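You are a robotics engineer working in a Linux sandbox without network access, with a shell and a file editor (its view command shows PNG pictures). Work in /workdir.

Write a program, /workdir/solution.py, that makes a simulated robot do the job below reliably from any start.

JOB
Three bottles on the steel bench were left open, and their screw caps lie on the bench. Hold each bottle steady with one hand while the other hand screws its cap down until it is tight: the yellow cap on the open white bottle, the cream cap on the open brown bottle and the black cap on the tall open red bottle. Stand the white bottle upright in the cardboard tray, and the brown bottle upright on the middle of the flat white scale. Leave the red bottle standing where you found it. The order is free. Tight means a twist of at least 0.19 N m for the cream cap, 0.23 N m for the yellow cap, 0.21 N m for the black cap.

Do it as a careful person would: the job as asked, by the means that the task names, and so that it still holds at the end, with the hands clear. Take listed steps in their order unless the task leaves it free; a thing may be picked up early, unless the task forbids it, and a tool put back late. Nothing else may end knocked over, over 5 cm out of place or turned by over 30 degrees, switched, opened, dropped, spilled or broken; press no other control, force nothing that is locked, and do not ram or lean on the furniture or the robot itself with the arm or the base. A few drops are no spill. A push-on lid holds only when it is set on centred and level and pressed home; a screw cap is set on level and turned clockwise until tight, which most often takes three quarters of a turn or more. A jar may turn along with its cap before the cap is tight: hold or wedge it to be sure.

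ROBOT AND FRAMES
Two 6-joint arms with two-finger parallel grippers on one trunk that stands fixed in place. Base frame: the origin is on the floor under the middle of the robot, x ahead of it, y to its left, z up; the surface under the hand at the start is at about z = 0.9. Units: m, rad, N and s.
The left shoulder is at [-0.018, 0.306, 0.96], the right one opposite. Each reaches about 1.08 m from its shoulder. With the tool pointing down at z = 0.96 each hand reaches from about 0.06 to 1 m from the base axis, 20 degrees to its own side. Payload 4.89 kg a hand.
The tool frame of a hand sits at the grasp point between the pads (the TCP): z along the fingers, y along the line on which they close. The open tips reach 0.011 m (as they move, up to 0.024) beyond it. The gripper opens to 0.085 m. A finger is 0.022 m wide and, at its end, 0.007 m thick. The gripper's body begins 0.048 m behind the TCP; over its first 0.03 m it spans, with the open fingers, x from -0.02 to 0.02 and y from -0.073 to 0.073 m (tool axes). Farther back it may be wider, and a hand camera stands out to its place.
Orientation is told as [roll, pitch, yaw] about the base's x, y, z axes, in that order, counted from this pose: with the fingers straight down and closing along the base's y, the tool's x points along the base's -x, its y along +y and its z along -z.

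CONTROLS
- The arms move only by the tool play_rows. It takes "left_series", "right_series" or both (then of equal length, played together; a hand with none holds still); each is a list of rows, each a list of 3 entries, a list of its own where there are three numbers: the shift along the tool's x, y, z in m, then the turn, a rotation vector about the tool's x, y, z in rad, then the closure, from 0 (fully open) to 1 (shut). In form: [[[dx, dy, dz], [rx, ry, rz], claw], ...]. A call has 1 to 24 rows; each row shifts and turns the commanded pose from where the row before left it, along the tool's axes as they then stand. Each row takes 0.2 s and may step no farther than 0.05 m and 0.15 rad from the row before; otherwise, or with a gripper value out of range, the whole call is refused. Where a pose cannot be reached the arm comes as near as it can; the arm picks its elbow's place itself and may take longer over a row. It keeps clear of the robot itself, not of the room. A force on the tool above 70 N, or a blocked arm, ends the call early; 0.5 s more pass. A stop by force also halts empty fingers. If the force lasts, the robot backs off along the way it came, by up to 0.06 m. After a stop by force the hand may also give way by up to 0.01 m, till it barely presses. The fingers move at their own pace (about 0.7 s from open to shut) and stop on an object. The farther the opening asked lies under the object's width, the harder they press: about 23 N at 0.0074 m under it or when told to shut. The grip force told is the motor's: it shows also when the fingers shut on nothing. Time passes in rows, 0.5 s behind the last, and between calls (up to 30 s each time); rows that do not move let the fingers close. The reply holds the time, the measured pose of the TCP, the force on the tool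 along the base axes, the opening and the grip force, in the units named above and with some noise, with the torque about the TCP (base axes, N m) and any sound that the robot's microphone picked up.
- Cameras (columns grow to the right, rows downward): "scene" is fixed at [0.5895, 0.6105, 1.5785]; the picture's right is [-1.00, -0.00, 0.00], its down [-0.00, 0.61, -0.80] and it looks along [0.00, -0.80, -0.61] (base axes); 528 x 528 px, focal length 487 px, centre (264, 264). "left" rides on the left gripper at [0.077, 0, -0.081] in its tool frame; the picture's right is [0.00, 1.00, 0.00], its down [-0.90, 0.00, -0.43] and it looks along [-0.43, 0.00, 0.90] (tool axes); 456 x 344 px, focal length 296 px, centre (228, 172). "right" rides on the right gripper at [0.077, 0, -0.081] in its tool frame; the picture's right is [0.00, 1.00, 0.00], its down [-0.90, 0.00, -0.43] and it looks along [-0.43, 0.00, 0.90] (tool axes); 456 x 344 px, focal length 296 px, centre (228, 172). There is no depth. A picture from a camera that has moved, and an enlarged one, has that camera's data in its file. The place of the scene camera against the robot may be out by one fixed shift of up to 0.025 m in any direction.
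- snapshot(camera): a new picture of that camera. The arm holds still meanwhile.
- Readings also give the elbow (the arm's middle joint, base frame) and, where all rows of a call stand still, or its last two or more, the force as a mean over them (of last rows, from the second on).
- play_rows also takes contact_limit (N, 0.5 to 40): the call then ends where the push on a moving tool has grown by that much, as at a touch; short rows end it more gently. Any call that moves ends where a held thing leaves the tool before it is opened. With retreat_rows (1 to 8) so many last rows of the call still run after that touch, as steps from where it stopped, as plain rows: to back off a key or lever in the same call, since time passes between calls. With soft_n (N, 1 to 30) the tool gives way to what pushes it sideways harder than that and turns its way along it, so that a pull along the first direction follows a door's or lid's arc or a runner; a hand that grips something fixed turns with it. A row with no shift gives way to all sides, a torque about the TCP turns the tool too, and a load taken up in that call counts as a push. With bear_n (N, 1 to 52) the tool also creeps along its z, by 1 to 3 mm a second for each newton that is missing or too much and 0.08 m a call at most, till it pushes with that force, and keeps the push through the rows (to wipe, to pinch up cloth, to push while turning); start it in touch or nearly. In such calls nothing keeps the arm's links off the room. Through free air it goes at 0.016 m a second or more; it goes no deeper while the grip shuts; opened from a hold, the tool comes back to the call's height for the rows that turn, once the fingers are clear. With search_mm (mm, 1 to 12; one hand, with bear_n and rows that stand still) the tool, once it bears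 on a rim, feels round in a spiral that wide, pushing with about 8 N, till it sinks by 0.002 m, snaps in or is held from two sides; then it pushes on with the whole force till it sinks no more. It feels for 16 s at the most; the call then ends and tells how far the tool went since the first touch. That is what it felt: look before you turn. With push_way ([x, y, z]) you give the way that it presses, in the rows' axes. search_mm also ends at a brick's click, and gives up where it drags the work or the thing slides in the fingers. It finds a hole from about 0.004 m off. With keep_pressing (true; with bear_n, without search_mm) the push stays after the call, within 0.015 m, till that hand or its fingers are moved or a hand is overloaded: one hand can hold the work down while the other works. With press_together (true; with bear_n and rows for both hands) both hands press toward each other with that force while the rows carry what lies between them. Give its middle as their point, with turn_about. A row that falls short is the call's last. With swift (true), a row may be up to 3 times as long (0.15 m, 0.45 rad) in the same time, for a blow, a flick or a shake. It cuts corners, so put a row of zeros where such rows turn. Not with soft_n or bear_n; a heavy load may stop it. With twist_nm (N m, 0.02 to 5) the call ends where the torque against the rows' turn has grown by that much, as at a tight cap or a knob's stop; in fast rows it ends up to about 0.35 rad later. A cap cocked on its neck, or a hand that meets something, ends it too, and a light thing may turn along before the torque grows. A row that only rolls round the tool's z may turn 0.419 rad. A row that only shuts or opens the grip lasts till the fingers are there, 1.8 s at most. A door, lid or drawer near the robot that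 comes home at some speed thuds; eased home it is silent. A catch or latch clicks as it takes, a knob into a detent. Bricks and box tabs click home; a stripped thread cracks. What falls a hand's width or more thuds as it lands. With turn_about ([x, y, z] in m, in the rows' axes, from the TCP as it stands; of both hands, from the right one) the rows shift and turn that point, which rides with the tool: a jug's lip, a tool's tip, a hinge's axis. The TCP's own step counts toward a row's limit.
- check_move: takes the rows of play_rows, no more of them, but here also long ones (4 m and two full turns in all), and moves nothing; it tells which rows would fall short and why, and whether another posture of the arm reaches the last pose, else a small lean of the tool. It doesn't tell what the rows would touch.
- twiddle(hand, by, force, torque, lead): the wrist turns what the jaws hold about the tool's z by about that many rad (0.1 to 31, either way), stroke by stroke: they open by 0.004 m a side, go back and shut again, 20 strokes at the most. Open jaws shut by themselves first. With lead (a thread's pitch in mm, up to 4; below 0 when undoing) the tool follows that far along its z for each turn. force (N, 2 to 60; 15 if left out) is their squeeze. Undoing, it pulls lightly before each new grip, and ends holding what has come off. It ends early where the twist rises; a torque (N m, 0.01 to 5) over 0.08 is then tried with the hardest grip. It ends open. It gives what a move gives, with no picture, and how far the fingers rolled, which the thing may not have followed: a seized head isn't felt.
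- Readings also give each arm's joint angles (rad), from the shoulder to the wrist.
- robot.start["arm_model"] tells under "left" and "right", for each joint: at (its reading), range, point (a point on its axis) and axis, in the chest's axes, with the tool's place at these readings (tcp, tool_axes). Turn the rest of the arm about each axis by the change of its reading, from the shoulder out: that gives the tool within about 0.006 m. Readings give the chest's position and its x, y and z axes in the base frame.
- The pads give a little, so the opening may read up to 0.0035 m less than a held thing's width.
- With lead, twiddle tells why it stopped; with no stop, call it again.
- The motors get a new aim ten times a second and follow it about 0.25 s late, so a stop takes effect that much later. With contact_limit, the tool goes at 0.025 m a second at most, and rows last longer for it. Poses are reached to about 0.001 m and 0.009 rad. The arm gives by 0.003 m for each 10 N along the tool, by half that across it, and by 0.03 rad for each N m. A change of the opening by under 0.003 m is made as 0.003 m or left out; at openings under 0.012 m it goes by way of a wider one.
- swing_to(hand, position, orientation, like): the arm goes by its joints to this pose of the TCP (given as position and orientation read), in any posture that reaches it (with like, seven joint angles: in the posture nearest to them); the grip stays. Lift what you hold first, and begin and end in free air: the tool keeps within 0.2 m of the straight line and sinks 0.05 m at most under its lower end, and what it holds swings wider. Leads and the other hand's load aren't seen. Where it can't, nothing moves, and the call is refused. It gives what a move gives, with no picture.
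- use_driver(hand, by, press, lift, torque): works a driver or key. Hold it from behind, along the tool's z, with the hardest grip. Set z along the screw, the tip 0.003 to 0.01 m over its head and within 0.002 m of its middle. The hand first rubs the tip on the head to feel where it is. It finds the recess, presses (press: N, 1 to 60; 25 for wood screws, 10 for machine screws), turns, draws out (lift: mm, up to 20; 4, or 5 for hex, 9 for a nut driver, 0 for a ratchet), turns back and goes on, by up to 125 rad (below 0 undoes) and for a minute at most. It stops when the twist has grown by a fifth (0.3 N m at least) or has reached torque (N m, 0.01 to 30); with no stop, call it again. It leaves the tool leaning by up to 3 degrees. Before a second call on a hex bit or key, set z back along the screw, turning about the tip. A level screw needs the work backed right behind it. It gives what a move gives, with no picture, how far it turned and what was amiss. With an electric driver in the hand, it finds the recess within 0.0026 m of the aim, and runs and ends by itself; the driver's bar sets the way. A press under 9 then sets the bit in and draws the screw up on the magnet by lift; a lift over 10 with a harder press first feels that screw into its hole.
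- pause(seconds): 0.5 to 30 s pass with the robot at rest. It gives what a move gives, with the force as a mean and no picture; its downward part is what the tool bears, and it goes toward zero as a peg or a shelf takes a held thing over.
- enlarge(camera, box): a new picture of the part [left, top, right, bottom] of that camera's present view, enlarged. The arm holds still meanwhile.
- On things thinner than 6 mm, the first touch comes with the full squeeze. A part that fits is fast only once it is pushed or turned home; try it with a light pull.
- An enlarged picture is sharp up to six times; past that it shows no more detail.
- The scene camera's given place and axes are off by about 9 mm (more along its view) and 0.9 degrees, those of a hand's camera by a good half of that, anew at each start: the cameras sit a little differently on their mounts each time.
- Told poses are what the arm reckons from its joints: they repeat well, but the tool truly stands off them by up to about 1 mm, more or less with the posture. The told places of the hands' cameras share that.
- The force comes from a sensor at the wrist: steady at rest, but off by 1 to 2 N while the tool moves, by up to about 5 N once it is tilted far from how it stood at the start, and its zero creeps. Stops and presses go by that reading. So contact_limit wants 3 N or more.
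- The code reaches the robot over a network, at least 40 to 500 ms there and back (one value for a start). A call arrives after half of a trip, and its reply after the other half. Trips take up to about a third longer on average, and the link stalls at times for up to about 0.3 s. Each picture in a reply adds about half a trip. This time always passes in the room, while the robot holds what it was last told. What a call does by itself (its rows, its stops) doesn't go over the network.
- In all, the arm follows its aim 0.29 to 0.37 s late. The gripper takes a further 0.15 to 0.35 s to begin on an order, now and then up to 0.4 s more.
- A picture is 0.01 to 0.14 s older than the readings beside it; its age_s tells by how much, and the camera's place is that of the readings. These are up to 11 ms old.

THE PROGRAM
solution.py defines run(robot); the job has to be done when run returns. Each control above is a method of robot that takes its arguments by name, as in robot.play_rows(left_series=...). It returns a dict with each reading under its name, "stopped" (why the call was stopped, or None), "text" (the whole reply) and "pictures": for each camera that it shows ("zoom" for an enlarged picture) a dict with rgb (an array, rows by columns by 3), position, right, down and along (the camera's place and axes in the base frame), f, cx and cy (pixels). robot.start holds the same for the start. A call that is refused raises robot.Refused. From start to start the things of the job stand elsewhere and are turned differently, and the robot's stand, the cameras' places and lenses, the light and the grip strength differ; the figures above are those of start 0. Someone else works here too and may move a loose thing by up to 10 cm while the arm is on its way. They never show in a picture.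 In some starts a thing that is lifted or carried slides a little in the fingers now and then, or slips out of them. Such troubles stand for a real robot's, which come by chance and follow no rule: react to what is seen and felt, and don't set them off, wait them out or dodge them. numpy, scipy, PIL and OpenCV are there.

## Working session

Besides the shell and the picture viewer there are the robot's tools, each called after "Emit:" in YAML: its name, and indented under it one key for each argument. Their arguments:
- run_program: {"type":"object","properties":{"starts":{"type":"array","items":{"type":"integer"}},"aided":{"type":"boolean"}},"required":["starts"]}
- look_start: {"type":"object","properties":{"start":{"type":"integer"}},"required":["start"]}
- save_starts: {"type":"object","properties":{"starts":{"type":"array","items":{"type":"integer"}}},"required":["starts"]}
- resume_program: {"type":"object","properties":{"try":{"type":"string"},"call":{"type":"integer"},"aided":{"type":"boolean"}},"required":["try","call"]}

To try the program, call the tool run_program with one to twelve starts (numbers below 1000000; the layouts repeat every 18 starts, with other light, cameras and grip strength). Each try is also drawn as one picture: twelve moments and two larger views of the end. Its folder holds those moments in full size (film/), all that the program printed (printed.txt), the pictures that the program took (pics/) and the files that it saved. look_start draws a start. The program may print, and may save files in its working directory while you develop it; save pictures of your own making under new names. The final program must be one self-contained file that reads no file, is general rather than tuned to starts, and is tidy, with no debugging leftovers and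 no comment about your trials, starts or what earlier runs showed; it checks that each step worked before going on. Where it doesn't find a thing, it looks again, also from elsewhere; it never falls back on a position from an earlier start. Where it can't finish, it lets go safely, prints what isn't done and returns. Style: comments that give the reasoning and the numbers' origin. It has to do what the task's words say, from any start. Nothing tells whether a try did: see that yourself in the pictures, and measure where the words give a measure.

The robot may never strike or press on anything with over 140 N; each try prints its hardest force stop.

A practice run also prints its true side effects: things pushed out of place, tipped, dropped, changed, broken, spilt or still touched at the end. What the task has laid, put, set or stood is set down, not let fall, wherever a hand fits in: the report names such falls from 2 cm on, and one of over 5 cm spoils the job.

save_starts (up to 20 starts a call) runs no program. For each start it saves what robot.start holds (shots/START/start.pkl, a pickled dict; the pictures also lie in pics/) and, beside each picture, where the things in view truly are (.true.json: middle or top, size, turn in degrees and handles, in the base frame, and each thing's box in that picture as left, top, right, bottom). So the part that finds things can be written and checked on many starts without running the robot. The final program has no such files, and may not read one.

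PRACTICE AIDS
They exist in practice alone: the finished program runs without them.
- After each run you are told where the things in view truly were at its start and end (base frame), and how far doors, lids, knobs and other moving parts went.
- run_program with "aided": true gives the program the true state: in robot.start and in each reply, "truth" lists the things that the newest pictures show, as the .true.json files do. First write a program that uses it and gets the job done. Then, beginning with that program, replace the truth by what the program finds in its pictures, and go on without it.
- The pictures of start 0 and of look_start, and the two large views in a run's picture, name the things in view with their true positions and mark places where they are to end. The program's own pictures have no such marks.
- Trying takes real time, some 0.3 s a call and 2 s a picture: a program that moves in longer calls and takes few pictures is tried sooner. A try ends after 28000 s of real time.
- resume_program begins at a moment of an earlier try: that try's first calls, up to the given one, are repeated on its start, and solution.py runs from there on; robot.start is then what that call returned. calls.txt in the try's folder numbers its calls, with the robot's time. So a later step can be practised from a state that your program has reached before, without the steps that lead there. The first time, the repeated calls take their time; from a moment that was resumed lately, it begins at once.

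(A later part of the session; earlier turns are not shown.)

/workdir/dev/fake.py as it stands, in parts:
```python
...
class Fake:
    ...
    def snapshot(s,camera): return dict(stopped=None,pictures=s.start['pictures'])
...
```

```bash
cd /workdir; sed -n 260,500p dev/p4_job.py; cat dev/p9_dev.py; cat dev/off.py; cat dev/rep.sh
```

```text
                    if twist >= tight + 0.07:
                        break
            self.turned[name] += max(first - capper.pose[3], 0.3)
            if twist >= tight + 0.04:
                break
        if not 4 < self.turned[name] < 16:
            self.unscrew(capper, name, centre, first, last)
            raise Setback(f"the cap did not run down the thread of the {name} bottle")
        self.tight.add(name)

    def unscrew(self, capper, name, centre, first, last):
        cap = BOTTLES[name].cap
        left = min(self.turned[name], 8) + 1
        count = int(np.ceil(left / (first - last)))
        for _ in range(count):
            self.regrip(capper, name, centre, last)
            self.move(capper, capper.pose + [0, 0, 0.0008 * left / count, left / count, 0])
        self.turned[name] = 0.0
        if not self.move(capper, shifted(capper.pose, up=0.03), step=0.003, contact_limit=10):
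            del self.turned[name]
            capper.take(cap, np.array([[0, 0, CAP_BELOW - CAPS[cap].height / 2, CAPS[cap].radius]]))

    def cap_bottle(self, name):
        if self.plan_hold(name, self.places[name])[0] < 0.012:
            self.bring_in_reach(name)
        capper = self.plan_hold(name, self.places[name])[1]
        holder = self.other(capper)
        self.park(holder)
        self.calibrate(capper, name)
        if name not in self.turned:
            self.fetch_cap(capper, BOTTLES[name].cap)
        self.hold(capper, name)
        first, last = self.stroke_range(capper, name)
        self.seat(capper, name, first)
        self.screw(capper, name, first, last)
        self.let_go(capper)
        self.let_go(holder)

    # ---- carrying

    def carry_grips(self, name):
        bottle = BOTTLES[name]
        top = 2 * (CAPS[bottle.cap].radius if name in self.turned else bottle.neck)
        grips = [Grip(bottle.height - 0.007, np.radians(lean), top) for lean in (0, 20, 35)]
        if name in self.turned.keys() - self.tight:
            grips = []
        if name != "red":
            height = 0.138 if name == "white" else 0.112
            grips += [Grip(height, np.radians(lean), 0.067) for lean in (55, 63)]
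        return grips

    def grip_room(self, hand, name, grip, place, yaws):
        poses = np.array([grip_pose(grip, place, yaw) for yaw in yaws])
        ways = np.array([np.linspace(pose, stand_off(pose), 3) for pose in poses])
        return poses, self.room(hand, ways, hand_balls(min(OPEN, grip.width + 0.02)), [name], ()).min(1)

    def low_path(self, name, corners):
        poses = sample(corners, 0.02, 0.3)
        under = np.zeros(len(poses))
        for base, top in (("scale", SCALE_TOP), ("tray", TRAY_RIM)):
            if base in self.places:
                under[outside(base, self.places[base], poses[:, :2]) < BOTTLES[name].half[0] + 0.04] = top
        poses[:, 2] = corners[0][2] - self.places[name][3] + under + 0.014
        bends = np.linalg.norm(np.diff(poses, 2, axis=0), axis=1) > 1e-6
        return poses[np.concatenate([[True], bends, [True]])], (under > SCALE_TOP).sum()

    def carry_path(self, hand, name, grip, target):
        place, spread = self.places[name], np.radians(np.arange(-80, 81, 10))
        starts, start_room = self.grip_room(hand, name, grip, place, hand.facing(place) + spread)
        if name == "red":
            ends, end_room = self.grip_room(hand, name, grip, target, starts[:, 3] + wrap(target[2] - place[2]))
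            pairs = zip(starts, ends, np.minimum(start_room, end_room))
        else:
            ends, end_room = self.grip_room(hand, name, grip, target, hand.facing(target) + spread)
            pairs = [(a, b, min(u, v)) for a, u in zip(starts, start_room) for b, v in zip(ends, end_room)]
        pairs = sorted((pair for pair in pairs if pair[2] > self.TIGHTEST),
                       key=lambda pair: 0.006 * abs(pair[0][3] - pair[1][3]) - min(pair[2], 0.04))[:24]
        shape = np.vstack([hand_balls(grip.width), load_balls(name, place, starts[0])])
        best = (np.inf, None)
        for attempt in range(96 if pairs else 0):
            start, end, room = pairs[attempt % len(pairs)]
            via = (start + end) / 2
            if attempt >= len(pairs):
                via += self.random.normal(size=5) * (0.06, 0.06, 0, 0.3, 0)
            path, high = self.low_path(name, [start, via, end])
            cost = 6 * max(0, 1 - room / self.ROOMY) ** 2 + 0.1 * high
            if cost + 1.3 * np.linalg.norm(end[:2] - start[:2]) < best[0]:
                cost += self.cost(hand, path, shape=shape, ignore=[name, "scale", "tray"], partner=())
                if cost < best[0] and self.room(hand, path, hand_balls(grip.width), [name], ()).min() > 0:
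                    best = (cost, [start, *path, end])
        return best

    def plan_carry(self, name, target):
        plans = []
        for hand, grip in itertools.product(self.hands, self.carry_grips(name)):
            cost, path = self.carry_path(hand, name, grip, target)
            if path:
                plans.append((cost + 1.5 * (grip.width < 0.05), hand, grip, path))
        return [plan[1:] for plan in sorted(plans, key=lambda plan: plan[0])]

    def approach(self, name, target):
        for hand, grip, path in self.plan_carry(name, target):
            self.park(self.other(hand))
            self.jaws(hand, min(OPEN, grip.width + 0.02))
            way = self.way(hand, stand_off(path[0]), [*path, stand_off(path[-1])])
            if way:
                self.move(hand, *way)
                return hand, grip, path
        raise Setback(f"there is no clear way to carry the {name} bottle")

    def haul(self, hand, grip, path):
        for poses, step in ((path[1:2], 0.01), (path[2:-1], 0.02)):
            self.move(hand, *poses, step=step, turn=0.1)
            if abs(hand.width - grip.width) > 0.006:
                raise Setback(f"the {hand.holds} bottle has left the fingers")
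        touched = self.move(hand, shifted(path[-1], up=-SCALE_TOP - 0.006), step=0.004, contact_limit=5)
        if not touched or hand.pose[2] > path[-1][2] + 0.045:
            raise Setback(f"the {hand.holds} bottle did not come down where it should")

    def carry(self, name, target=None):
        for _ in range(4):
            spot = self.stand(name) if target is None else target
            hand, grip, path = self.approach(name, spot)
            if self.look(hand, name) < 0.008:
                break
        else:
            raise Setback(f"the {name} bottle is not seen twice in one place")
        start = grip_pose(grip, self.places[name], path[0][3])
        self.move(hand, start, step=0.015)
        self.jaws(hand, 0)
        if abs(hand.width - grip.width) > 0.006:
            raise Setback(f"the fingers did not close on the {name} bottle")
        hand.take(name, load_balls(name, self.places[name], start))
        try:
            self.haul(hand, grip, path)
        except Setback:
            if abs(hand.width - grip.width) < 0.006:
                poses = sample(path[1:-1], 0.02, 0.1)
                passed = np.linalg.norm(poses[:, :2] - hand.pose[:2], axis=1).argmin()
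                self.move(hand, *poses[passed::-1], step=0.02)
            raise
        self.places[name] = spot
        self.let_go(hand)

    def stand(self, name):
        goal = BOTTLES[name].goal
        if goal is None:
            return self.places[name] if self.home is None else self.home
        return np.array([*self.places[goal][:2], 0.0, TRAY_FLOOR if goal == "tray" else SCALE_TOP])

    def astray(self, name):
        place, spot = self.places[name], self.stand(name)
        turned = abs(wrap(2 * (place[2] - spot[2]))) / 2 if name == "red" else 0.0
        return np.linalg.norm(place[:2] - spot[:2]) > (0.03 if name == "white" else 0.015) or turned > 0.15

    def deliver(self, name):
        goal = [BOTTLES[name].goal] if BOTTLES[name].goal else []
        for carried in range(4):
            near = np.linalg.norm(self.places[name][:2] - self.stand(name)[:2]) < 0.08
            self.watch(*goal, *([name] if near or not goal else []))
            if near and not self.astray(name):
                return carried
            if carried < 3:
                self.carry(name)
        raise Setback(f"the {name} bottle does not come to stand in its place")

    # ---- the whole job

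    def free(self, hand):
        if hand.holds in CAPS and abs(hand.width - 2 * CAPS[hand.holds].radius) < 0.003:
            self.move(hand, shifted(hand.pose, up=0.03))
            return
        if hand.holds in BOTTLES and hand.load.size and hand.width > 0.02:
            self.move(hand, shifted(hand.pose, up=-0.09), step=0.004, contact_limit=5)
        if hand.claw == 1 or self.room(hand, [hand.pose])[0] < 0.01:
            self.let_go(hand)

    def recover(self):
        hands = sorted(self.hands, key=lambda hand: -hand.pose[2])
        for step, hand in itertools.product((self.free, self.park), hands):
            with contextlib.suppress(Setback):
                step(hand)
        self.survey()
        for hand in hands:
            if hand.holds in CAPS:
                with contextlib.suppress(Setback):
                    self.park(self.other(hand))
                    self.check_cap(hand)
                    self.put_cap(hand)

    def finish(self, name):
        bottle, was_open = BOTTLES[name], name not in self.tight
        if any(hand.holds for hand in self.hands):
            raise Setback("a hand is not free")
        self.require(name)
        if was_open:
            self.require(bottle.cap)
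            self.cap_bottle(name)
        if bottle.goal:
            self.require(bottle.goal)
        return self.deliver(name) == 0 and not was_open

    def require(self, name):
        if name not in self.places:
            raise Setback(f"{TITLES[name]} is not found")
        if name in self.unseen:
            self.watch(name)

    def work(self):
        self.survey(self.first_views())
        troubles = {}
        for _ in range(6):
            untouched = []
            for name in BOTTLES:
                try:
                    untouched.append(self.finish(name))
                    troubles.pop(name, None)
                except Setback as setback:
                    troubles[name] = setback
                    print(f"Looking again, since {setback}.")
                    self.recover()
            if all(untouched) and not troubles:
                break
        for hand in self.hands:
            with contextlib.suppress(Setback):
                self.park(hand)
        for name, setback in troubles.items():
            lack = "is not seen standing in its place" if name in self.tight else "is not capped tight"
            print(f"Not done: the {name} bottle {lack}, since {setback}.")


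def run(robot):
    Job(robot).work()


# ======== dev tail ========
import pickle, time, traceback, functools
LOG = []; TRUTH = {}; RAW = {}; T = [0.0]
def log(*a):
    with open("log.txt", "a") as f:
        print(f"{T[0]:6.1f}", " ".join(str(np.round(x, 3).tolist() if isinstance(x, (np.ndarray, float, np.floating)) else x) for x in a), file=f)
NAMES={'fabric whitener bottle':'white','pine disinfectant bottle':'brown','red floor cleaner bottle':'red','display tray':'tray','kitchen scale pan':'scale','black cap':'black','cream cap':'cream','yellow cap':'yellow'}
def take_truth(self, reply):
    for th in reply.get("truth", []):
        if th["name"] in NAMES:
            n = NAMES[th["name"]]; p = th.get("centre", th.get("top"))
            foot = th["foot_top_z"][0] - BENCH if "foot_top_z" in th else 0.0
            new = np.array([p[0], p[1], np.radians(th["yaw"]) + (np.pi / 2 if n == "scale" else 0), foot])
            if n in TRUTH and n in self.standing() and np.linalg.norm(new[:2] - TRUTH[n][:2]) > 0.008 and np.linalg.norm(new[:2] - self.places.get(n, new)[:2]) > 0.02 and n not in [h.holds for h in self.hands]:
                log("TRUTH MOVED", n, TRUTH[n], new, th.get("tilt"))
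            TRUTH[n] = new; RAW[n] = th
_call = Rig.call; N = [0]
def call(self, control, **options):
    reply = _call(self, control, **options); N[0] += 1
    T[0] = reply.get("time_s", T[0]); take_truth(self, reply)
    odd = [k for k in reply if not k.startswith(("left", "right", "chest", "text", "truth", "pict", "stopped", "time", "taken", "the left", "the right", "every row")) and "times;" not in k]
    opts = {k: v for k, v in options.items() if not k.endswith("series")}
    if control == "check_move":
        if "fall short" in reply["text"]: log("CHECK", reply["text"][:160])
    elif odd or (control == "play_rows" and (opts or reply.get("stopped"))):
        h = self.hands["right_series" in options]
        log("ODD" if odd or not opts or "left the tool" in str(reply.get("stopped")) else "  play", N[0], h.name, opts, str(reply.get("stopped"))[14:90], h.pose * (1e3, 1e3, 1e3, 1, 1), "w", h.width, "F", reply[h.name + "_ft_force"], "M", h.twist, {k: reply[k] for k in odd} or "")
    return reply
Rig.call = call
_view = Eyes.view
def view(self, hand, picture=None):
    if picture: take_truth(self, self.robot.start)
    pic = picture or self.call("snapshot", camera=hand.name)["pictures"][hand.name]
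    n = len(LOG) + 1
    cv2.imwrite(f"v{n:03d}.png", np.ascontiguousarray(pic["rgb"][:, :, ::-1]))
    LOG.append(dict(n=n, tag=traceback.extract_stack()[-3].name, cam=hand.name, pic={k: v for k, v in pic.items() if k != "rgb"}, truth=dict(TRUTH), raw=dict(RAW), mount=hand.mount.copy(),
                    places={k: v.copy() for k, v in self.places.items()}, turned=dict(self.turned), hands={h.name: dict(pose=h.pose, axes=h.axes, width=h.width, holds=h.holds, load=h.load) for h in self.hands}))
    pickle.dump(LOG, open("views.pkl", "wb"))
    return _view(self, hand, pic)
Eyes.view = view
def err(self, n):
    return np.round((self.places[n][:2] - TRUTH[n][:2]) * 1e3, 1).tolist() if n in TRUTH and n in self.places else ""
_notice = Eyes.notice
def notice(self, view, targets):
    before = dict(self.places); t = time.process_time()
    try:
        return _notice(self, view, targets)
    finally:
        for n, p in self.places.items():
            if p is not before[n] or n in targets:
                s = self.refit(view, n)
                log("  look" if n in targets else "NOTICED", f"v{len(LOG)}", n, p, "shift", round(float(np.linalg.norm(p[:2] - before[n][:2])) * 1e3, 1), "match", s.match, "seen", s.seen, "err", err(self, n), "cpu", round(time.process_time() - t, 1))
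Eyes.notice = notice
def traced(cls, name, after=None):
    fn = getattr(cls, name)
    @functools.wraps(fn)
    def w(self, *a, **k):
        log(name, f"#{N[0]}", *[x.name if isinstance(x, Hand) else x for x in a if isinstance(x, (Hand, str, float, np.floating))])
        try:
            r = fn(self, *a, **k)
        except Setback as s:
            log("SETBACK in", name, str(s)); raise
        if after: log("  ->", name, *after(self, r, *a))
        return r
    setattr(cls, name, w)
traced(Eyes, "survey", lambda s, r, *a: [f"v{len(LOG)}", {k: (np.round(v, 3).tolist(), err(s, k)) for k, v in s.places.items()}, "UNSEEN" if s.unseen else "", s.unseen or ""])
traced(Eyes, "calibrate", lambda s, r, h, n: [h.mount * 1e3])
traced(Job, "screw", lambda s, r, h, n, *a: [s.turned[n], h.twist, h.pose[2] - mouth(n, s.places[n])[2]])
traced(Job, "approach", lambda s, r, *a: [r[0].name, np.array(r[1]), np.array(r[2])])
traced(Job, "haul", lambda s, r, h, g, p: ["slid", (h.pose[2] - p[-1][2]) * 1e3])
for _n in ("pick_cap", "put_cap", "hold", "seat", "unscrew", "bring_in_reach", "carry", "recover", "finish"): traced(Job, _n)
traced(Eyes, "watch")
traced(Job, "cap_bottle")
_ph = Job.bring_in_reach
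def bir(self, name):
    log("BRING room", self.plan_hold(name, self.places[name])[0] * 1e3); return _ph(self, name)
Job.bring_in_reach = bir
def run(robot):
    t = time.process_time()
    job = Job(robot)
    try:
        job.work()
    finally:
        log("END cpu", time.process_time() - t, "calls", N[0], "views", len(LOG))
"""offline stand-in for Eyes on the views that a try saved"""
import sys; sys.path.insert(0,'/workdir/dev')
from data import *
exec(''.join(open(f'/workdir/dev/{f}.py').read() for f in('p1_geom','p2_vision','p3_motion','p3b_eyes','p4_job')))
class R:
    class Refused(Exception): pass
    start=pickle.load(open('/workdir/shots/0/start.pkl','rb'))
def job_at(v):
    J=Job(R); J.places={k:p.copy() for k,p in v['places'].items()}; J.turned=dict(v['turned'])
    for h in J.hands:
        s=v['hands'][h.name]; h.pose,h.axes,h.width,h.holds,h.load=s['pose'],s['axes'],s['width'],s['holds'],s['load']
        if h.name==v['cam']: h.mount=v['mount'].copy(); hand=h
    return J,hand,J.view(hand,pic(v))
def looks(d):
    """(view record, target, place found, match) for each look in a try's log"""
    L=views(d)
    for line in open(d+'/log.txt'):
        w=line.split()
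        if len(w)>3 and w[1]=='look':
            yield L[int(w[2][1:])-1],w[3],np.array(eval(line[line.index('['):line.index(']')+1])),float(w[w.index('match')+1])
def draw(im,V,points,col):
    for u in V.project(points): cv2.circle(im,tuple(np.round(u).astype(int)),0,col,-1)
#!/bin/bash
# one line per try plus everything unusual
for d in /workdir/runs/$1_start*; do echo "== $(basename $d) $(tail -1 $d/log.txt | cut -c1-60) | screw $(grep -e '-> screw' $d/log.txt | awk '{printf "%.2f/%s/%s ",$4,$5,$6}')| slid $(grep -e '-> haul' $d/log.txt | awk '{printf "%s ",$5}')| search $(grep -c search_mm $d/log.txt)"; grep -E "SETBACK|ODD|NOTICED|MOVED|UNSEEN|BRING|CHECK|unscrew" $d/log.txt | cut -c1-${2:-190}; awk '/  look/{for(i=1;i<NF;i++) if($i=="shift" && $(i+1)>15) print}' $d/log.txt | cut -c1-150; done
```

View /workdir/start0/pics/000_scene.png

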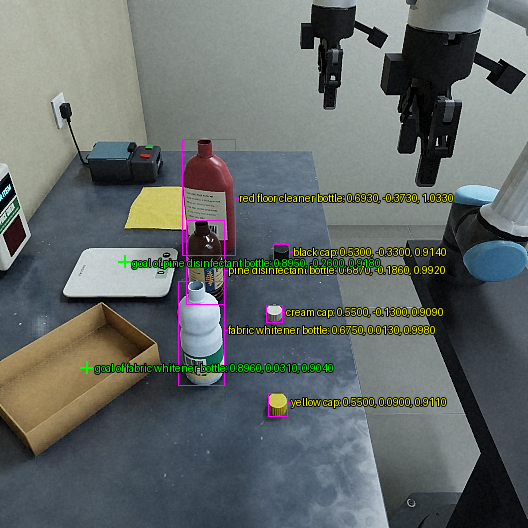

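```bash
cd /workdir; ls runs | tail -30; dev/rep.sh 013 2>/dev/null | cut -c1-220 | head -80
```

```text
010_start2
010_start3
010_start4
010_start6
011_start10
011_start11
011_start12
011_start13
011_start14
011_start15
011_start16
011_start17
011_start19
011_start7
011_start8
011_start9
012_start20
012_start21
013_start100
013_start101
013_start102
013_start103
013_start104
013_start105
013_start106
013_start107
013_start108
013_start109
013_start110
013_start111
== 013_start100  556.1 END cpu 76.948 calls 259 views 39 | screw 7.70/0.37/0.008 7.66/0.27/0.012 7.70/0.28/0.002 | slid -1.7 -0.2 | search 2
 323.1 SETBACK in carry the brown bottle is not where it was
 323.1 SETBACK in finish the brown bottle is not where it was
 315.5   look v20 brown [0.6, -0.119, 0.0, 0.0] shift 139.4 match 0.38 seen 1.0 err  cpu 0.4
== 013_start101  458.3 END cpu 81.706 calls 249 views 40 | screw 7.68/0.35/0.007 7.75/0.32/0.002 7.77/0.32/0.011 | slid 0.2 -0.89 | search 1
 181.8 ODD 94 right {}  3 (right hand): the held thing left the tool; the commanded pose is now the [599.6, -30.6, 976.5, 0.078, -0.0] w 0.018 F [0.6, 0.2, -0.1] M 0.0 
 181.8 SETBACK in cap_bottle the cream cap has left the fingers
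 181.8 SETBACK in finish the cream cap has left the fingers
== 013_start102  404.8 END cpu 55.393 calls 201 views 31 | screw 7.65/0.31/0.007 7.71/0.28/0.009 7.64/0.31/0.002 | slid -1.3 -0.19 | search 1
== 013_start103  452.7 END cpu 63.93 calls 231 views 33 | screw 7.69/0.36/0.006 7.69/0.3/0.008 7.72/0.32/0.001 | slid -1.6 -0.1 | search 0
== 013_start104  512.8 END cpu 78.33 calls 247 views 35 | screw 7.73/0.32/0.007 7.71/0.27/0.002 7.68/0.27/-0.003 | slid -0.4 -0.49 | search 1
== 013_start105  402.5 END cpu 57.471 calls 213 views 30 | screw 7.66/0.3/0.007 7.70/0.25/0.004 7.70/0.28/-0.003 | slid 2.4 0.4 | search 1
== 013_start106  448.4 END cpu 57.853 calls 212 views 31 | screw 7.63/0.28/0.007 7.72/0.28/0.01 7.65/0.29/0.002 | slid -0.5 -0.1 | search 1
== 013_start107 1011.8 END cpu 294.809 calls 556 views 133 | screw 7.70/0.34/0.005 7.64/0.27/0.01 7.64/0.28/0.002 | slid 17.8 14.8 | search 2
 268.6 ODD 130 left {}  [860.0, -104.0, 1045.1, -0.966, 1.098] w 0.085 F [-2.4, -0.5, 1.8] M 0.37 {'heard': 'thud'}
 300.5 SETBACK in watch the scale and the brown bottle cannot be made out
 300.5 SETBACK in finish the scale and the brown bottle cannot be made out
 369.6   -> survey v35 {'white': ([0.856, 0.199, 0.0, 0.004], ''), 'brown': ([0.861, -0.105, 0.0, 0.018], ''), 'red': ([0.656, -0.16, -0.493, 0.0], ''), 'tray': ([0.866, 0.203, -0.249, 0.0],
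 514.1 SETBACK in watch the brown bottle cannot be made out
 514.1 SETBACK in finish the brown bottle cannot be made out
 582.3   -> survey v60 {'white': ([0.856, 0.199, 0.0, 0.004], ''), 'brown': ([0.861, -0.105, 0.0, 0.018], ''), 'red': ([0.653, -0.168, -0.537, 0.0], ''), 'tray': ([0.865, 0.203, -0.249, 0.0]
 619.0 SETBACK in watch the brown bottle cannot be made out
 619.0 SETBACK in finish the brown bottle cannot be made out
 688.0   -> survey v78 {'white': ([0.856, 0.199, 0.0, 0.004], ''), 'brown': ([0.861, -0.105, 0.0, 0.018], ''), 'red': ([0.653, -0.168, -0.537, 0.0], ''), 'tray': ([0.866, 0.203, -0.24, 0.0],
 725.8 SETBACK in watch the brown bottle cannot be made out
 725.8 SETBACK in finish the brown bottle cannot be made out
 791.5   -> survey v96 {'white': ([0.856, 0.199, 0.0, 0.004], ''), 'brown': ([0.861, -0.105, 0.0, 0.018], ''), 'red': ([0.653, -0.167, -0.537, 0.0], ''), 'tray': ([0.866, 0.203, -0.249, 0.0]
 828.6 SETBACK in watch the brown bottle cannot be made out
 828.6 SETBACK in finish the brown bottle cannot be made out
 895.6   -> survey v114 {'white': ([0.86, 0.198, 0.0, 0.004], ''), 'brown': ([0.861, -0.105, 0.0, 0.018], ''), 'red': ([0.653, -0.168, -0.537, 0.0], ''), 'tray': ([0.866, 0.203, -0.249, 0.0]
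 932.5 SETBACK in watch the brown bottle cannot be made out
 932.5 SETBACK in finish the brown bottle cannot be made out
 999.0   -> survey v132 {'white': ([0.856, 0.199, 0.0, 0.004], ''), 'brown': ([0.861, -0.105, 0.0, 0.018], ''), 'red': ([0.654, -0.168, -0.537, 0.0], ''), 'tray': ([0.866, 0.203, -0.249, 0.0
== 013_start108  400.1 END cpu 56.74 calls 204 views 32 | screw 7.68/0.37/0.008 7.74/0.29/0.009 7.62/0.28/0.002 | slid -0.1 0.2 | search 0
== 013_start109  454.0 END cpu 55.574 calls 203 views 31 | screw 7.67/0.35/0.008 7.65/0.27/0.012 7.65/0.32/0.002 | slid -0.3 0.61 | search 0
== 013_start110  454.3 END cpu 53.194 calls 201 views 30 | screw 7.60/0.31/0.005 7.78/0.27/0.009 7.68/0.27/-0.0 | slid 0.8 13.2 | search 0
== 013_start111  436.9 END cpu 68.491 calls 234 views 34 | screw 7.70/0.34/0.007 7.74/0.33/0.01 7.74/0.36/0.003 | slid 1.4 0.2 0.4 0.01 | search 2
 281.3 BRING room 3.209
```

```bash
cd /workdir; d=runs/013_start107; ls $d; sed -n 1,140p $d/log.txt | cut -c1-260
```

```text
calls.txt
film
film.png
log.txt
pics
printed.txt
solution.py
v001.png
v002.png
v003.png
v004.png
v005.png
v006.png
v007.png
v008.png
v009.png
v010.png
v011.png
v012.png
v013.png
v014.png
v015.png
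v016.png
v017.png
v018.png
v019.png
v020.png
v021.png
v022.png
v023.png
v024.png
v025.png
v026.png
v027.png
v028.png
v029.png
v030.png
v031.png
v032.png
v033.png
v034.png
v035.png
v036.png
v037.png
v038.png
v039.png
v040.png
v041.png
v042.png
v043.png
v044.png
v045.png
v046.png
v047.png
v048.png
v049.png
v050.png
v051.png
v052.png
v053.png
v054.png
v055.png
v056.png
v057.png
v058.png
v059.png
v060.png
v061.png
v062.png
v063.png
v064.png
v065.png
v066.png
v067.png
v068.png
v069.png
v070.png
v071.png
v072.png
v073.png
v074.png
v075.png
v076.png
v077.png
v078.png
v079.png
v080.png
v081.png
v082.png
v083.png
v084.png
v085.png
v086.png
v087.png
v088.png
v089.png
v090.png
v091.png
v092.png
v093.png
v094.png
v095.png
v096.png
v097.png
v098.png
v099.png
v100.png
v101.png
v102.png
v103.png
v104.png
v105.png
v106.png
v107.png
v108.png
v109.png
v110.png
v111.png
v112.png
v113.png
v114.png
v115.png
v116.png
v117.png
v118.png
v119.png
v120.png
v121.png
v122.png
v123.png
v124.png
v125.png
v126.png
v127.png
v128.png
v129.png
v130.png
v131.png
v132.png
v133.png
views.pkl
   6.3 survey #6
   6.3   -> survey v4 {'white': ([0.595, 0.188, 0.0, 0.0], ''), 'brown': ([0.631, 0.063, 0.0, 0.0], ''), 'red': ([0.654, -0.165, -0.545, 0.0], ''), 'tray': ([0.871, 0.202, -0.24, 0.0], ''), 'scale': ([0.857, -0.107, -0.004, 0.0], ''), 'yellow': ([0.452, 0.242,
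   6.3 finish #6 white
   6.3 cap_bottle #6 white
  22.6 calibrate #8 left white
  26.9   look v5 white [0.592, 0.187, -0.0, 0.0] shift 3.3 match 0.608 seen 1.0 err  cpu 0.7
  34.6   look v6 white [0.593, 0.189, -0.0, 0.0] shift 2.6 match 0.643 seen 1.0 err  cpu 0.4
  34.6   -> calibrate [1.273, 1.579, -14.616, -7.785, 0.687, 0.0]
  34.6 pick_cap #14 left yellow
  42.2   look v7 yellow [0.45, 0.241, -0.0, 0.0] shift 1.9 match 0.767 seen 1.0 err  cpu 0.2
  46.3   play 20 left {'contact_limit': 8}  [449.7, 241.0, 928.0, 0.061, -0.001] w 0.05 F [0.0, 0.1, 0.1] M -0.03 
  49.8 hold #22 left white
  54.7   look v8 white [0.593, 0.188, -0.0, 0.0] shift 0.2 match 0.58 seen 1.0 err  cpu 0.6
  61.0   look v9 white [0.593, 0.188, -0.0, 0.0] shift 0.1 match 0.572 seen 1.0 err  cpu 0.8
  66.1 seat #31 left white 2.621
  70.9   look v10 white [0.592, 0.189, -0.0, 0.0] shift 1.2 match 0.484 seen 0.901 err  cpu 0.3
  77.7   play 37 left {'contact_limit': 4}  11 (left hand): the force on the tool changed by as much as was asked; the  [591.9, 188.8, 1121.9, 2.623, -0.005] w 0.029 F [0.2, 0.0, 1.2] M -0.01 
  79.3   play 38 left {'bear_n': 8}  [591.9, 188.7, 1121.8, 2.623, -0.01] w 0.029 F [-0.7, 0.3, 8.5] M 0.0 
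  84.9   play 39 left {'bear_n': 8, 'search_mm': 6}  4 (left hand): it sank and bears again, or is held from two sides; the comm [593.8, 187.2, 1108.3, 2.622, 0.009] w 0.029 F [-0.1, -0.1, 1.2] M 0.01 
  84.9 screw #39 left white 2.621 -2.979
  95.0   play 43 left {'bear_n': 5, 'twist_nm': 0.1}  [593.9, 188.0, 1105.7, -2.18, -0.004] w 0.029 F [-1.8, 2.1, 5.0] M 0.03 
  96.0   play 44 left {'bear_n': 5, 'twist_nm': 0.1}  [593.7, 187.7, 1105.6, -2.381, -0.005] w 0.029 F [-0.6, 3.1, 4.4] M 0.03 
 111.9   play 49 left {'bear_n': 5, 'twist_nm': 0.1}  15 (left hand): the torque grew by the amount asked; the commanded pose is  [592.8, 187.3, 1102.4, 0.108, -0.003] w 0.03 F [-0.4, 0.3, -0.3] M -0.18 
 116.0   -> screw 7.696 0.34 0.005
 122.3 watch #57 tray
 124.8   look v11 tray [0.866, 0.201, -0.249, 0.0] shift 5.3 match 0.596 seen 0.902 err  cpu 0.4
 124.8 carry #60 white
 124.8 approach #60 white
 138.2   -> approach left [0.138, 1.1, 0.067] [[0.589, 0.189, 1.038, -0.177, 1.1], [0.589, 0.189, 1.052, -0.177, 1.1], [0.646, 0.213, 1.052, -0.25, 1.1], [0.705, 0.21, 1.052, -0.21, 1.1], [0.725, 0.209, 1.107, -0.197, 1.1], [0.863, 0.201, 1.107, -0.104, 1.1], 
 138.2   look v12 white [0.593, 0.188, -0.0, 0.0] shift 1.3 match 0.629 seen 0.872 err  cpu 0.6
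 143.4 haul #68 left
 152.5   play 71 left {'contact_limit': 5}  14 (left hand): the force on the tool changed by as much as was asked; the  [862.4, 202.3, 1059.8, -0.106, 1.103] w 0.063 F [-1.5, 0.8, -1.8] M -0.03 
 152.5   -> haul slid 17.8
 155.5 watch #73 tray white
 158.6   look v13 white [0.857, 0.199, -0.0, 0.004] shift 8.9 match 0.658 seen 1.0 err  cpu 0.3
 158.6   look v13 tray [0.866, 0.201, -0.24, 0.0] shift 0.8 match 0.611 seen 0.939 err  cpu 0.4
 158.6 finish #76 brown
 158.6 cap_bottle #76 brown
 158.6 calibrate #76 left brown
 158.6   -> calibrate [1.273, 1.579, -14.616, -7.785, 0.687, 0.0]
 158.6 pick_cap #76 left cream
 165.5   look v14 cream [0.451, 0.021, -0.0, 0.0] shift 4.9 match 0.711 seen 1.0 err  cpu 0.2
 169.6   play 82 left {'contact_limit': 8}  [451.3, 20.9, 927.4, -0.019, 0.002] w 0.05 F [0.1, 0.2, 0.2] M 0.02 
 172.7 hold #84 left brown
 177.7   look v15 brown [0.628, 0.059, -0.0, 0.0] shift 5.0 match 0.467 seen 1.0 err  cpu 0.3
 183.4   look v16 brown [0.629, 0.059, -0.0, 0.0] shift 0.1 match 0.475 seen 1.0 err  cpu 0.4
 188.3 seat #93 left brown 2.434
 193.2   look v17 brown [0.628, 0.059, -0.0, 0.0] shift 0.5 match 0.384 seen 0.913 err  cpu 1.2
 200.4   play 98 left {'contact_limit': 4}  14 (left hand): the force on the tool changed by as much as was asked; the  [628.5, 59.6, 1102.2, 2.429, 0.002] w 0.03 F [0.1, 0.0, 0.4] M 0.03 
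 200.4 screw #98 left brown 2.434 -3.166
 211.2   play 102 left {'bear_n': 5, 'twist_nm': 0.1}  [628.1, 58.9, 1099.1, -2.363, 0.002] w 0.03 F [0.6, 0.4, 4.2] M 0.02 
 212.2   play 103 left {'bear_n': 5, 'twist_nm': 0.1}  [628.0, 59.0, 1099.0, -2.564, 0.0] w 0.03 F [0.5, 0.5, 4.2] M 0.05 
 229.3   play 108 left {'bear_n': 5, 'twist_nm': 0.1}  15 (left hand): the torque grew by the amount asked; the commanded pose is  [628.7, 59.2, 1095.3, -0.087, 0.003] w 0.03 F [0.1, 0.6, 0.4] M -0.17 
 232.4   -> screw 7.643 0.27 0.01
 238.7 watch #115 scale
 244.6   look v18 scale [0.861, -0.105, -0.004, 0.0] shift 5.4 match 0.49 seen 0.69 err  cpu 0.4
 244.6 carry #118 brown
 244.6 approach #118 brown
 255.4   -> approach left [0.112, 1.1, 0.067] [[0.627, 0.061, 1.012, -0.889, 1.1], [0.627, 0.061, 1.026, -0.889, 1.1], [0.656, 0.041, 1.026, -0.898, 1.1], [0.67, 0.031, 1.044, -0.903, 1.1], [0.86, -0.102, 1.044, -0.963, 1.1], [0.86, -0.102, 1.03, -0.963, 1.1]]
 255.4   look v19 brown [0.628, 0.06, -0.0, 0.0] shift 0.5 match 0.43 seen 1.0 err  cpu 0.6
 260.6 haul #126 left
 267.2   play 129 left {'contact_limit': 5}  3 (left hand): the force on the tool changed by as much as was asked; the c [859.3, -103.2, 1044.8, -0.967, 1.098] w 0.067 F [-2.2, 0.5, 1.5] M 0.35 
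 267.2   -> haul slid 14.8
 268.6 ODD 130 left {}  [860.0, -104.0, 1045.1, -0.966, 1.098] w 0.085 F [-2.4, -0.5, 1.8] M 0.37 {'heard': 'thud'}
 270.3 watch #131 scale brown
 274.6   look v20 brown [0.861, -0.105, 0.0, 0.018] shift 0.0 match 0.0 seen 0.0 err  cpu 0.2
 274.6   look v20 scale [0.861, -0.105, -0.004, 0.0] shift 0.0 match 0.363 seen 0.591 err  cpu 0.3
 279.0   look v21 brown [0.861, -0.105, 0.0, 0.018] shift 0.0 match 0.133 seen 1.0 err  cpu 0.2
 279.0   look v21 scale [0.861, -0.105, -0.004, 0.0] shift 0.0 match 0.647 seen 0.927 err  cpu 0.3
 283.4   look v22 brown [0.861, -0.105, 0.0, 0.018] shift 0.0 match 0.0 seen 0.0 err  cpu 0.2
 283.4   look v22 scale [0.861, -0.105, -0.004, 0.0] shift 0.0 match 0.447 seen 0.813 err  cpu 0.3
 286.8   look v23 brown [0.861, -0.105, 0.0, 0.018] shift 0.0 match 0.0 seen 0.0 err  cpu 0.2
 286.8   look v23 scale [0.861, -0.105, -0.004, 0.0] shift 0.0 match 0.509 seen 0.721 err  cpu 0.3
 295.8   look v24 brown [0.861, -0.105, 0.0, 0.018] shift 0.0 match 0.0 seen 0.0 err  cpu 0.2
 295.8   look v24 scale [0.861, -0.105, -0.004, 0.0] shift 0.0 match 0.501 seen 0.897 err  cpu 0.3
 300.5   look v25 brown [0.861, -0.105, 0.0, 0.018] shift 0.0 match 0.0 seen 0.0 err  cpu 0.1
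 300.5   look v25 scale [0.861, -0.105, -0.004, 0.0] shift 0.0 match 0.674 seen 0.927 err  cpu 0.3
 300.5 SETBACK in watch the scale and the brown bottle cannot be made out
 300.5 SETBACK in finish the scale and the brown bottle cannot be made out
 300.5 recover #151
 308.9 survey #155
 369.6   -> survey v35 {'white': ([0.856, 0.199, 0.0, 0.004], ''), 'brown': ([0.861, -0.105, 0.0, 0.018], ''), 'red': ([0.656, -0.16, -0.493, 0.0], ''), 'tray': ([0.866, 0.203, -0.249, 0.0], ''), 'scale': ([0.861, -0.105, -0.004, 0.0], ''), 'yellow': ([0.45, 0
 369.6 finish #187 red
 369.6 cap_bottle #187 red
 375.7 calibrate #189 right red
 378.7   look v36 red [0.654, -0.167, -0.493, 0.0] shift 7.1 match 0.675 seen 1.0 err  cpu 0.4
 385.8   look v37 red [0.652, -0.166, -0.511, 0.0] shift 2.7 match 0.585 seen 1.0 err  cpu 0.5
 385.8   -> calibrate [3.629, 3.777, 2.587, -5.34, 7.042, 0.0]
 385.8 pick_cap #195 right black
 395.8   look v38 black [0.43, -0.18, -0.0, 0.0] shift 5.4 match 0.595 seen 1.0 err  cpu 0.2
 398.5   look v39 black [0.43, -0.18, -0.0, 0.0] shift 0.2 match 0.589 seen 1.0 err  cpu 0.1
 403.6   play 205 right {'contact_limit': 8}  [430.1, -180.6, 927.6, -0.075, 0.005] w 0.057 F [1.4, -0.5, 0.0] M -0.01 
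 407.3 hold #207 right red
 412.7   look v40 red [0.653, -0.167, -0.537, 0.0] shift 0.8 match 0.529 seen 0.961 err  cpu 0.5
 418.4   look v41 red [0.653, -0.167, -0.537, 0.0] shift 0.1 match 0.518 seen 0.953 err  cpu 0.5
 423.3 seat #216 right red 2.994
 428.2   look v42 red [0.653, -0.167, -0.511, 0.0] shift 0.3 match 0.528 seen 0.93 err  cpu 0.5
 432.7   play 220 right {'contact_limit': 4}  9 (right hand): the force on the tool changed by as much as was asked; the  [653.1, -166.9, 1193.3, 2.995, 0.003] w 0.037 F [1.9, 0.7, 1.5] M 0.0 
 434.3   play 221 right {'bear_n': 8}  [653.0, -166.9, 1193.2, 2.995, 0.003] w 0.037 F [2.6, 0.4, 6.9] M 0.0 
 440.9   play 222 right {'bear_n': 8, 'search_mm': 6}  4 (right hand): it sank and bears again, or is held from two sides; the com [651.9, -168.2, 1174.0, 2.995, -0.005] w 0.037 F [1.0, 0.3, 0.8] M -0.02 
 440.9 screw #222 right red 2.994 -2.606
 453.4   play 226 right {'bear_n': 5, 'twist_nm': 0.1}  [652.7, -168.6, 1171.0, -1.803, -0.003] w 0.037 F [1.7, 0.6, 3.4] M 0.04 
 454.7   play 227 right {'bear_n': 5, 'twist_nm': 0.1}  [652.4, -168.6, 1170.8, -2.007, -0.003] w 0.037 F [1.9, -0.1, 3.2] M 0.0 
 471.4   play 232 right {'bear_n': 5, 'twist_nm': 0.1}  15 (right hand): the torque grew by the amount asked; the commanded pose is [652.7, -168.4, 1168.2, 0.487, 0.007] w 0.037 F [1.7, 1.7, 0.5] M -0.17 
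 474.5   -> screw 7.641 0.28 0.002
 481.0 watch #239 red
 483.6   look v43 red [0.653, -0.168, -0.537, 0.0] shift 0.8 match 0.649 seen 1.0 err  cpu 0.5
 483.6 finish #242 white
 483.6 watch #242 tray white
 488.7   look v44 white [0.857, 0.199, -0.0, 0.004] shift 1.0 match 0.657 seen 1.0 err  cpu 0.4
 488.7   look v44 tray [0.867, 0.201, -0.24, 0.0] shift 1.9 match 0.595 seen 0.939 err  cpu 0.5
 488.7 finish #245 brown
 488.7 watch #245 brown
 491.8   look v45 brown [0.861, -0.105, 0.0, 0.018] shift 0.0 match 0.0 seen 0.0 err  cpu 0.2
 494.7   look v46 brown [0.861, -0.105, 0.0, 0.018] shift 0.0 match 0.133 seen 1.0 err  cpu 0.2
 498.0   look v47 brown [0.861, -0.105, 0.0, 0.018] shift 0.0 match 0.0 seen 0.0 err  cpu 0.2
 501.2   look v48 brown [0.861, -0.105, 0.0, 0.018] shift 0.0 match 0.0 seen 0.0 err  cpu 0.2
 509.8   look v49 brown [0.861, -0.105, 0.0, 0.018] shift 0.0 match 0.0 seen 0.0 err  cpu 0.2
 514.1   look v50 brown [0.861, -0.105, 0.0, 0.018] shift 0.0 match 0.0 seen 0.0 err  cpu 0.1
 514.1 SETBACK in watch the brown bottle cannot be made out
 514.1 SETBACK in finish the brown bottle cannot be made out
 514.1 recover #265
 522.3 survey #269
 582.3   -> survey v60 {'white': ([0.856, 0.199, 0.0, 0.004], ''), 'brown': ([0.861, -0.105, 0.0, 0.018], ''), 'red': ([0.653, -0.168, -0.537, 0.0], ''), 'tray': ([0.865, 0.203, -0.249, 0.0], ''), 'scale': ([0.861, -0.105, -0.004, 0.0], ''), 'yellow': ([0.45, 
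 582.3 finish #301 red
 582.3 watch #301 red
 587.9   look v61 red [0.653, -0.168, -0.545, 0.0] shift 0.3 match 0.66 seen 1.0 err  cpu 0.5
 587.9 finish #304 white
 587.9 watch #304 tray white
 591.6   look v62 white [0.857, 0.199, -0.0, 0.004] shift 1.0 match 0.652 seen 1.0 err  cpu 0.3
 591.6   look v62 tray [0.867, 0.201, -0.24, 0.0] shift 2.3 match 0.608 seen 0.939 err  cpu 0.3
 591.6 finish #307 brown
 591.6 watch #307 brown
 595.4   look v63 brown [0.861, -0.105, 0.0, 0.018] shift 0.0 match 0.0 seen 0.0 err  cpu 0.2
 599.5   look v64 brown [0.861, -0.105, 0.0, 0.018] shift 0.0 match 0.123 seen 1.0 err  cpu 0.2
 602.9   look v65 brown [0.861, -0.105, 0.0, 0.018] shift 0.0 match 0.0 seen 0.0 err  cpu 0.2
 605.9   look v66 brown [0.861, -0.105, 0.0, 0.018] shift 0.0 match 0.0 seen 0.0 err  cpu 0.2
 614.7   look v67 brown [0.861, -0.105, 0.0, 0.018] shift 0.0 match 0.0 seen 0.0 err  cpu 0.2
 619.0   look v68 brown [0.861, -0.105, 0.0, 0.018] shift 0.0 match 0.0 seen 0.0 err  cpu 0.2
 619.0 SETBACK in watch the brown bottle cannot be made out
```

```bash
cd /workdir; d=runs/013_start107; sed -n 118,134p $d/calls.txt | cut -c1-250; cat $d/printed.txt | head -20; for r in runs/013_start1*; do grep -B1 -e '-> haul' $r/log.txt | grep play | sed 's/.*\[\([0-9. ,-]*\)\] w/\1 w/' | sed "s|^|$(basename $r) |"; done
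```

```text
118 244.8 s snapshot
119 246.3 s check_move
120 248.9 s play_rows
121 250.5 s play_rows
122 251.5 s check_move
123 255.4 s play_rows
124 255.5 s snapshot
125 258.4 s play_rows
126 260.6 s play_rows
127 261.8 s play_rows
128 266.0 s play_rows
129 267.2 s play_rows
130 268.6 s play_rows
131 270.3 s play_rows
132 271.1 s check_move
133 274.6 s play_rows
134 274.8 s snapshot
Looking again, since the scale and the brown bottle cannot be made out.
Looking again, since the brown bottle cannot be made out.
Looking again, since the brown bottle cannot be made out.
Looking again, since the brown bottle cannot be made out.
Looking again, since the brown bottle cannot be made out.
Looking again, since the brown bottle cannot be made out.
Not done: the brown bottle is not seen standing in its place, since the brown bottle cannot be made out.
013_start100 931.9, 177.1, 1040.3, 0.226, 0.963 w 0.064 F [1.2, -1.0, -2.7] M 0.15 
013_start100 860.7, -105.6, 1029.8, -1.487, 0.96 w 0.068 F [0.9, 0.6, -1.7] M -0.15 
013_start101 958.9, 97.8, 1042.2, -0.201, 1.098 w 0.066 F [1.4, 0.7, -3.7] M -0.11 
013_start101 957.2, -161.6, 1116.0, -0.396, 0.612 w 0.03 F [-1.2, -0.2, -1.1] M 0.01 
013_start102 950.5, 31.2, 1040.7, -0.271, 0.958 w 0.064 F [3.4, -2.3, -3.3] M 0.13 
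013_start102 974.1, -257.0, 1116.7, -0.32, 0.618 w 0.03 F [0.7, -0.7, -1.9] M 0.14 
013_start103 937.4, 199.3, 1040.4, -0.103, 0.956 w 0.066 F [-1.1, 0.7, -0.7] M 0.03 
013_start103 911.6, -157.2, 1029.9, -0.99, 0.965 w 0.068 F [-1.2, 1.1, -0.1] M 0.05 
013_start104 972.9, 63.3, 1041.6, 0.122, 0.964 w 0.065 F [1.3, 1.5, -3.6] M -0.22 
013_start104 922.5, -204.3, 1116.4, -0.616, 0.609 w 0.03 F [-0.4, -0.7, -3.6] M 0.07 
013_start105 958.2, -20.1, 1044.4, -0.147, 0.96 w 0.064 F [1.9, -1.8, 2.4] M 0.2 
013_start105 877.8, -257.6, 1030.4, -0.745, 1.099 w 0.068 F [2.4, -2.1, 0.0] M -0.06 
013_start106 789.7, 81.7, 1041.5, 0.432, 0.962 w 0.064 F [-0.8, -2.9, -1.2] M 0.29 
013_start106 776.8, -207.6, 1029.9, -0.931, 0.96 w 0.068 F [-0.9, -0.8, 2.6] M 0.18 
013_start107 862.4, 202.3, 1059.8, -0.106, 1.103 w 0.063 F [-1.5, 0.8, -1.8] M -0.03 
013_start107 859.3, -103.2, 1044.8, -0.967, 1.098 w 0.067 F [-2.2, 0.5, 1.5] M 0.35 
013_start108 891.2, 31.1, 1041.9, -0.345, 1.103 w 0.065 F [0.1, 2.3, -4.0] M -0.15 
013_start108 892.5, -254.7, 1030.2, -1.185, 0.96 w 0.068 F [-1.0, 1.3, -5.2] M 0.13 
013_start109 876.0, 43.1, 1041.7, 0.239, 0.955 w 0.065 F [1.9, -0.1, -2.7] M 0.15 
013_start109 951.1, -260.0, 1117.5, -0.678, 0.616 w 0.03 F [0.0, 0.2, -2.5] M -0.01 
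013_start110 888.2, 44.5, 1042.8, 0.246, 0.962 w 0.065 F [0.2, 1.5, -1.1] M -0.13 
013_start110 835.5, -257.2, 1043.2, -1.11, 0.953 w 0.067 F [-2.5, -1.2, -1.5] M 0.32 
013_start111 914.2, 196.0, 1043.4, 0.593, 1.101 w 0.064 F [-1.6, 1.5, -2.4] M -0.34 
013_start111 911.5, -152.0, 1030.2, -0.984, 0.962 w 0.068 F [1.1, 1.1, -1.0] M -0.25 
013_start111 629.9, -190.3, 1177.9, 0.686, -0.003 w 0.029 F [-0.4, 0.3, -8.6] M 0.01 
013_start111 623.0, -198.6, 1179.9, 0.865, 0.616 w 0.037 F [-1.6, -0.5, -9.4] M -0.07 
```

View /workdir/runs/013_start107/film.png

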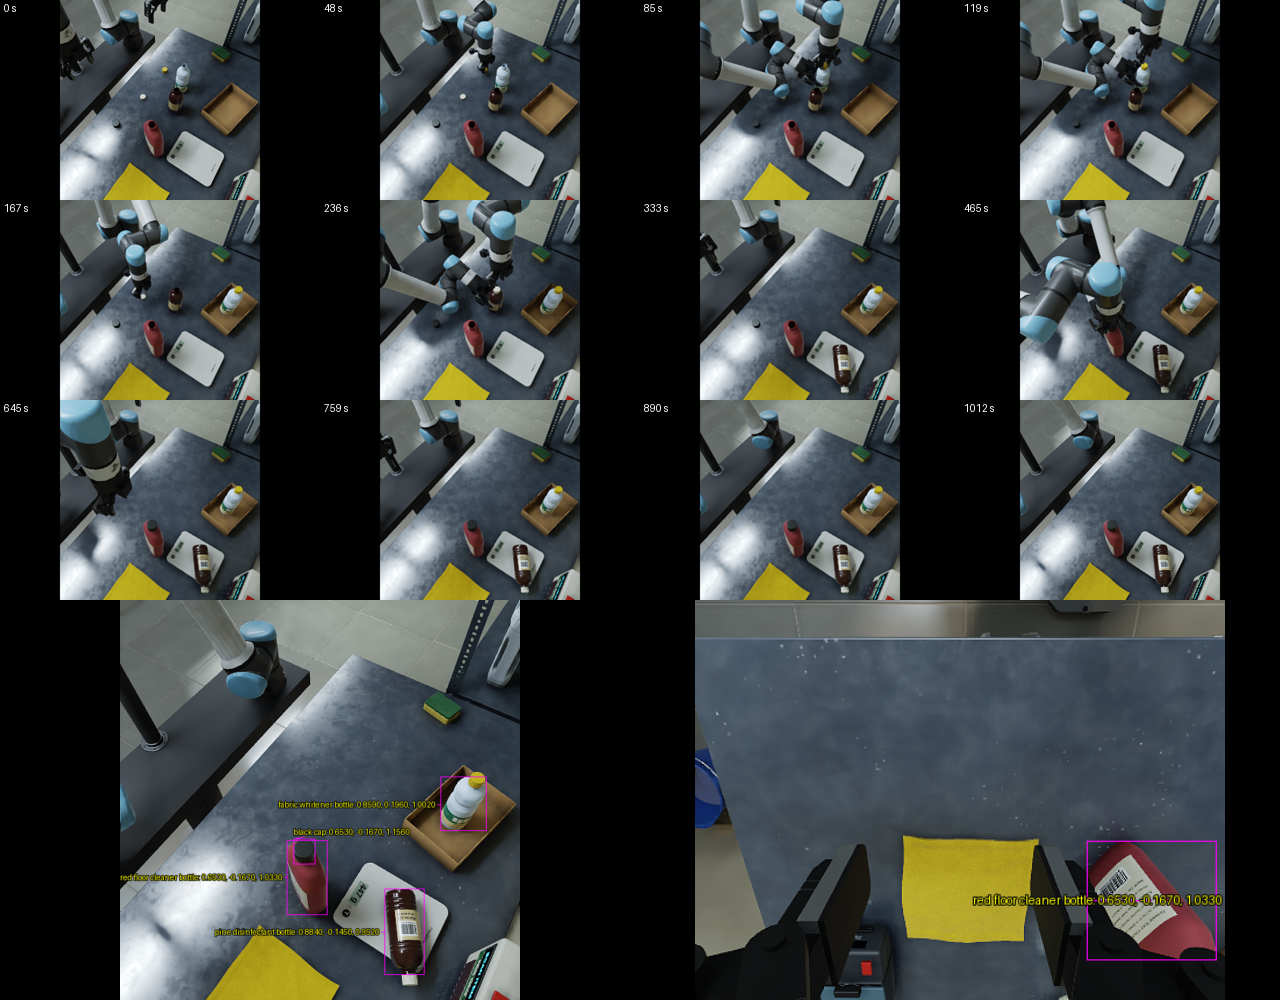

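```bash
cd /workdir; cp solution.py dev/old/solution_013.py; cat > solution.py <<'EOF'
import numpy as np, cv2
def show(robot, tag, cams=("scene","left")):
    for cam in cams:
        r = robot.snapshot(camera=cam)
        cv2.imwrite(f"{tag}_{cam}.png", np.ascontiguousarray(r["pictures"][cam]["rgb"][:, :, ::-1]))
        for th in r.get("truth", []):
            if "pine" in th["name"]: print(tag, cam, {k: v for k, v in th.items() if k != "box"})
    return r
def run(robot):
    print(list(robot.start.keys()))
    print(robot.start["text"][:700])
    show(robot, "a")
    r = robot.pause(seconds=0.6); print(r["text"][:600])
    r = robot.enlarge(camera="scene", box=[100, 150, 400, 450]); cv2.imwrite("a_zoom.png", np.ascontiguousarray(r["pictures"]["zoom"]["rgb"][:, :, ::-1]))
EOF
```

```text
(no output)
```

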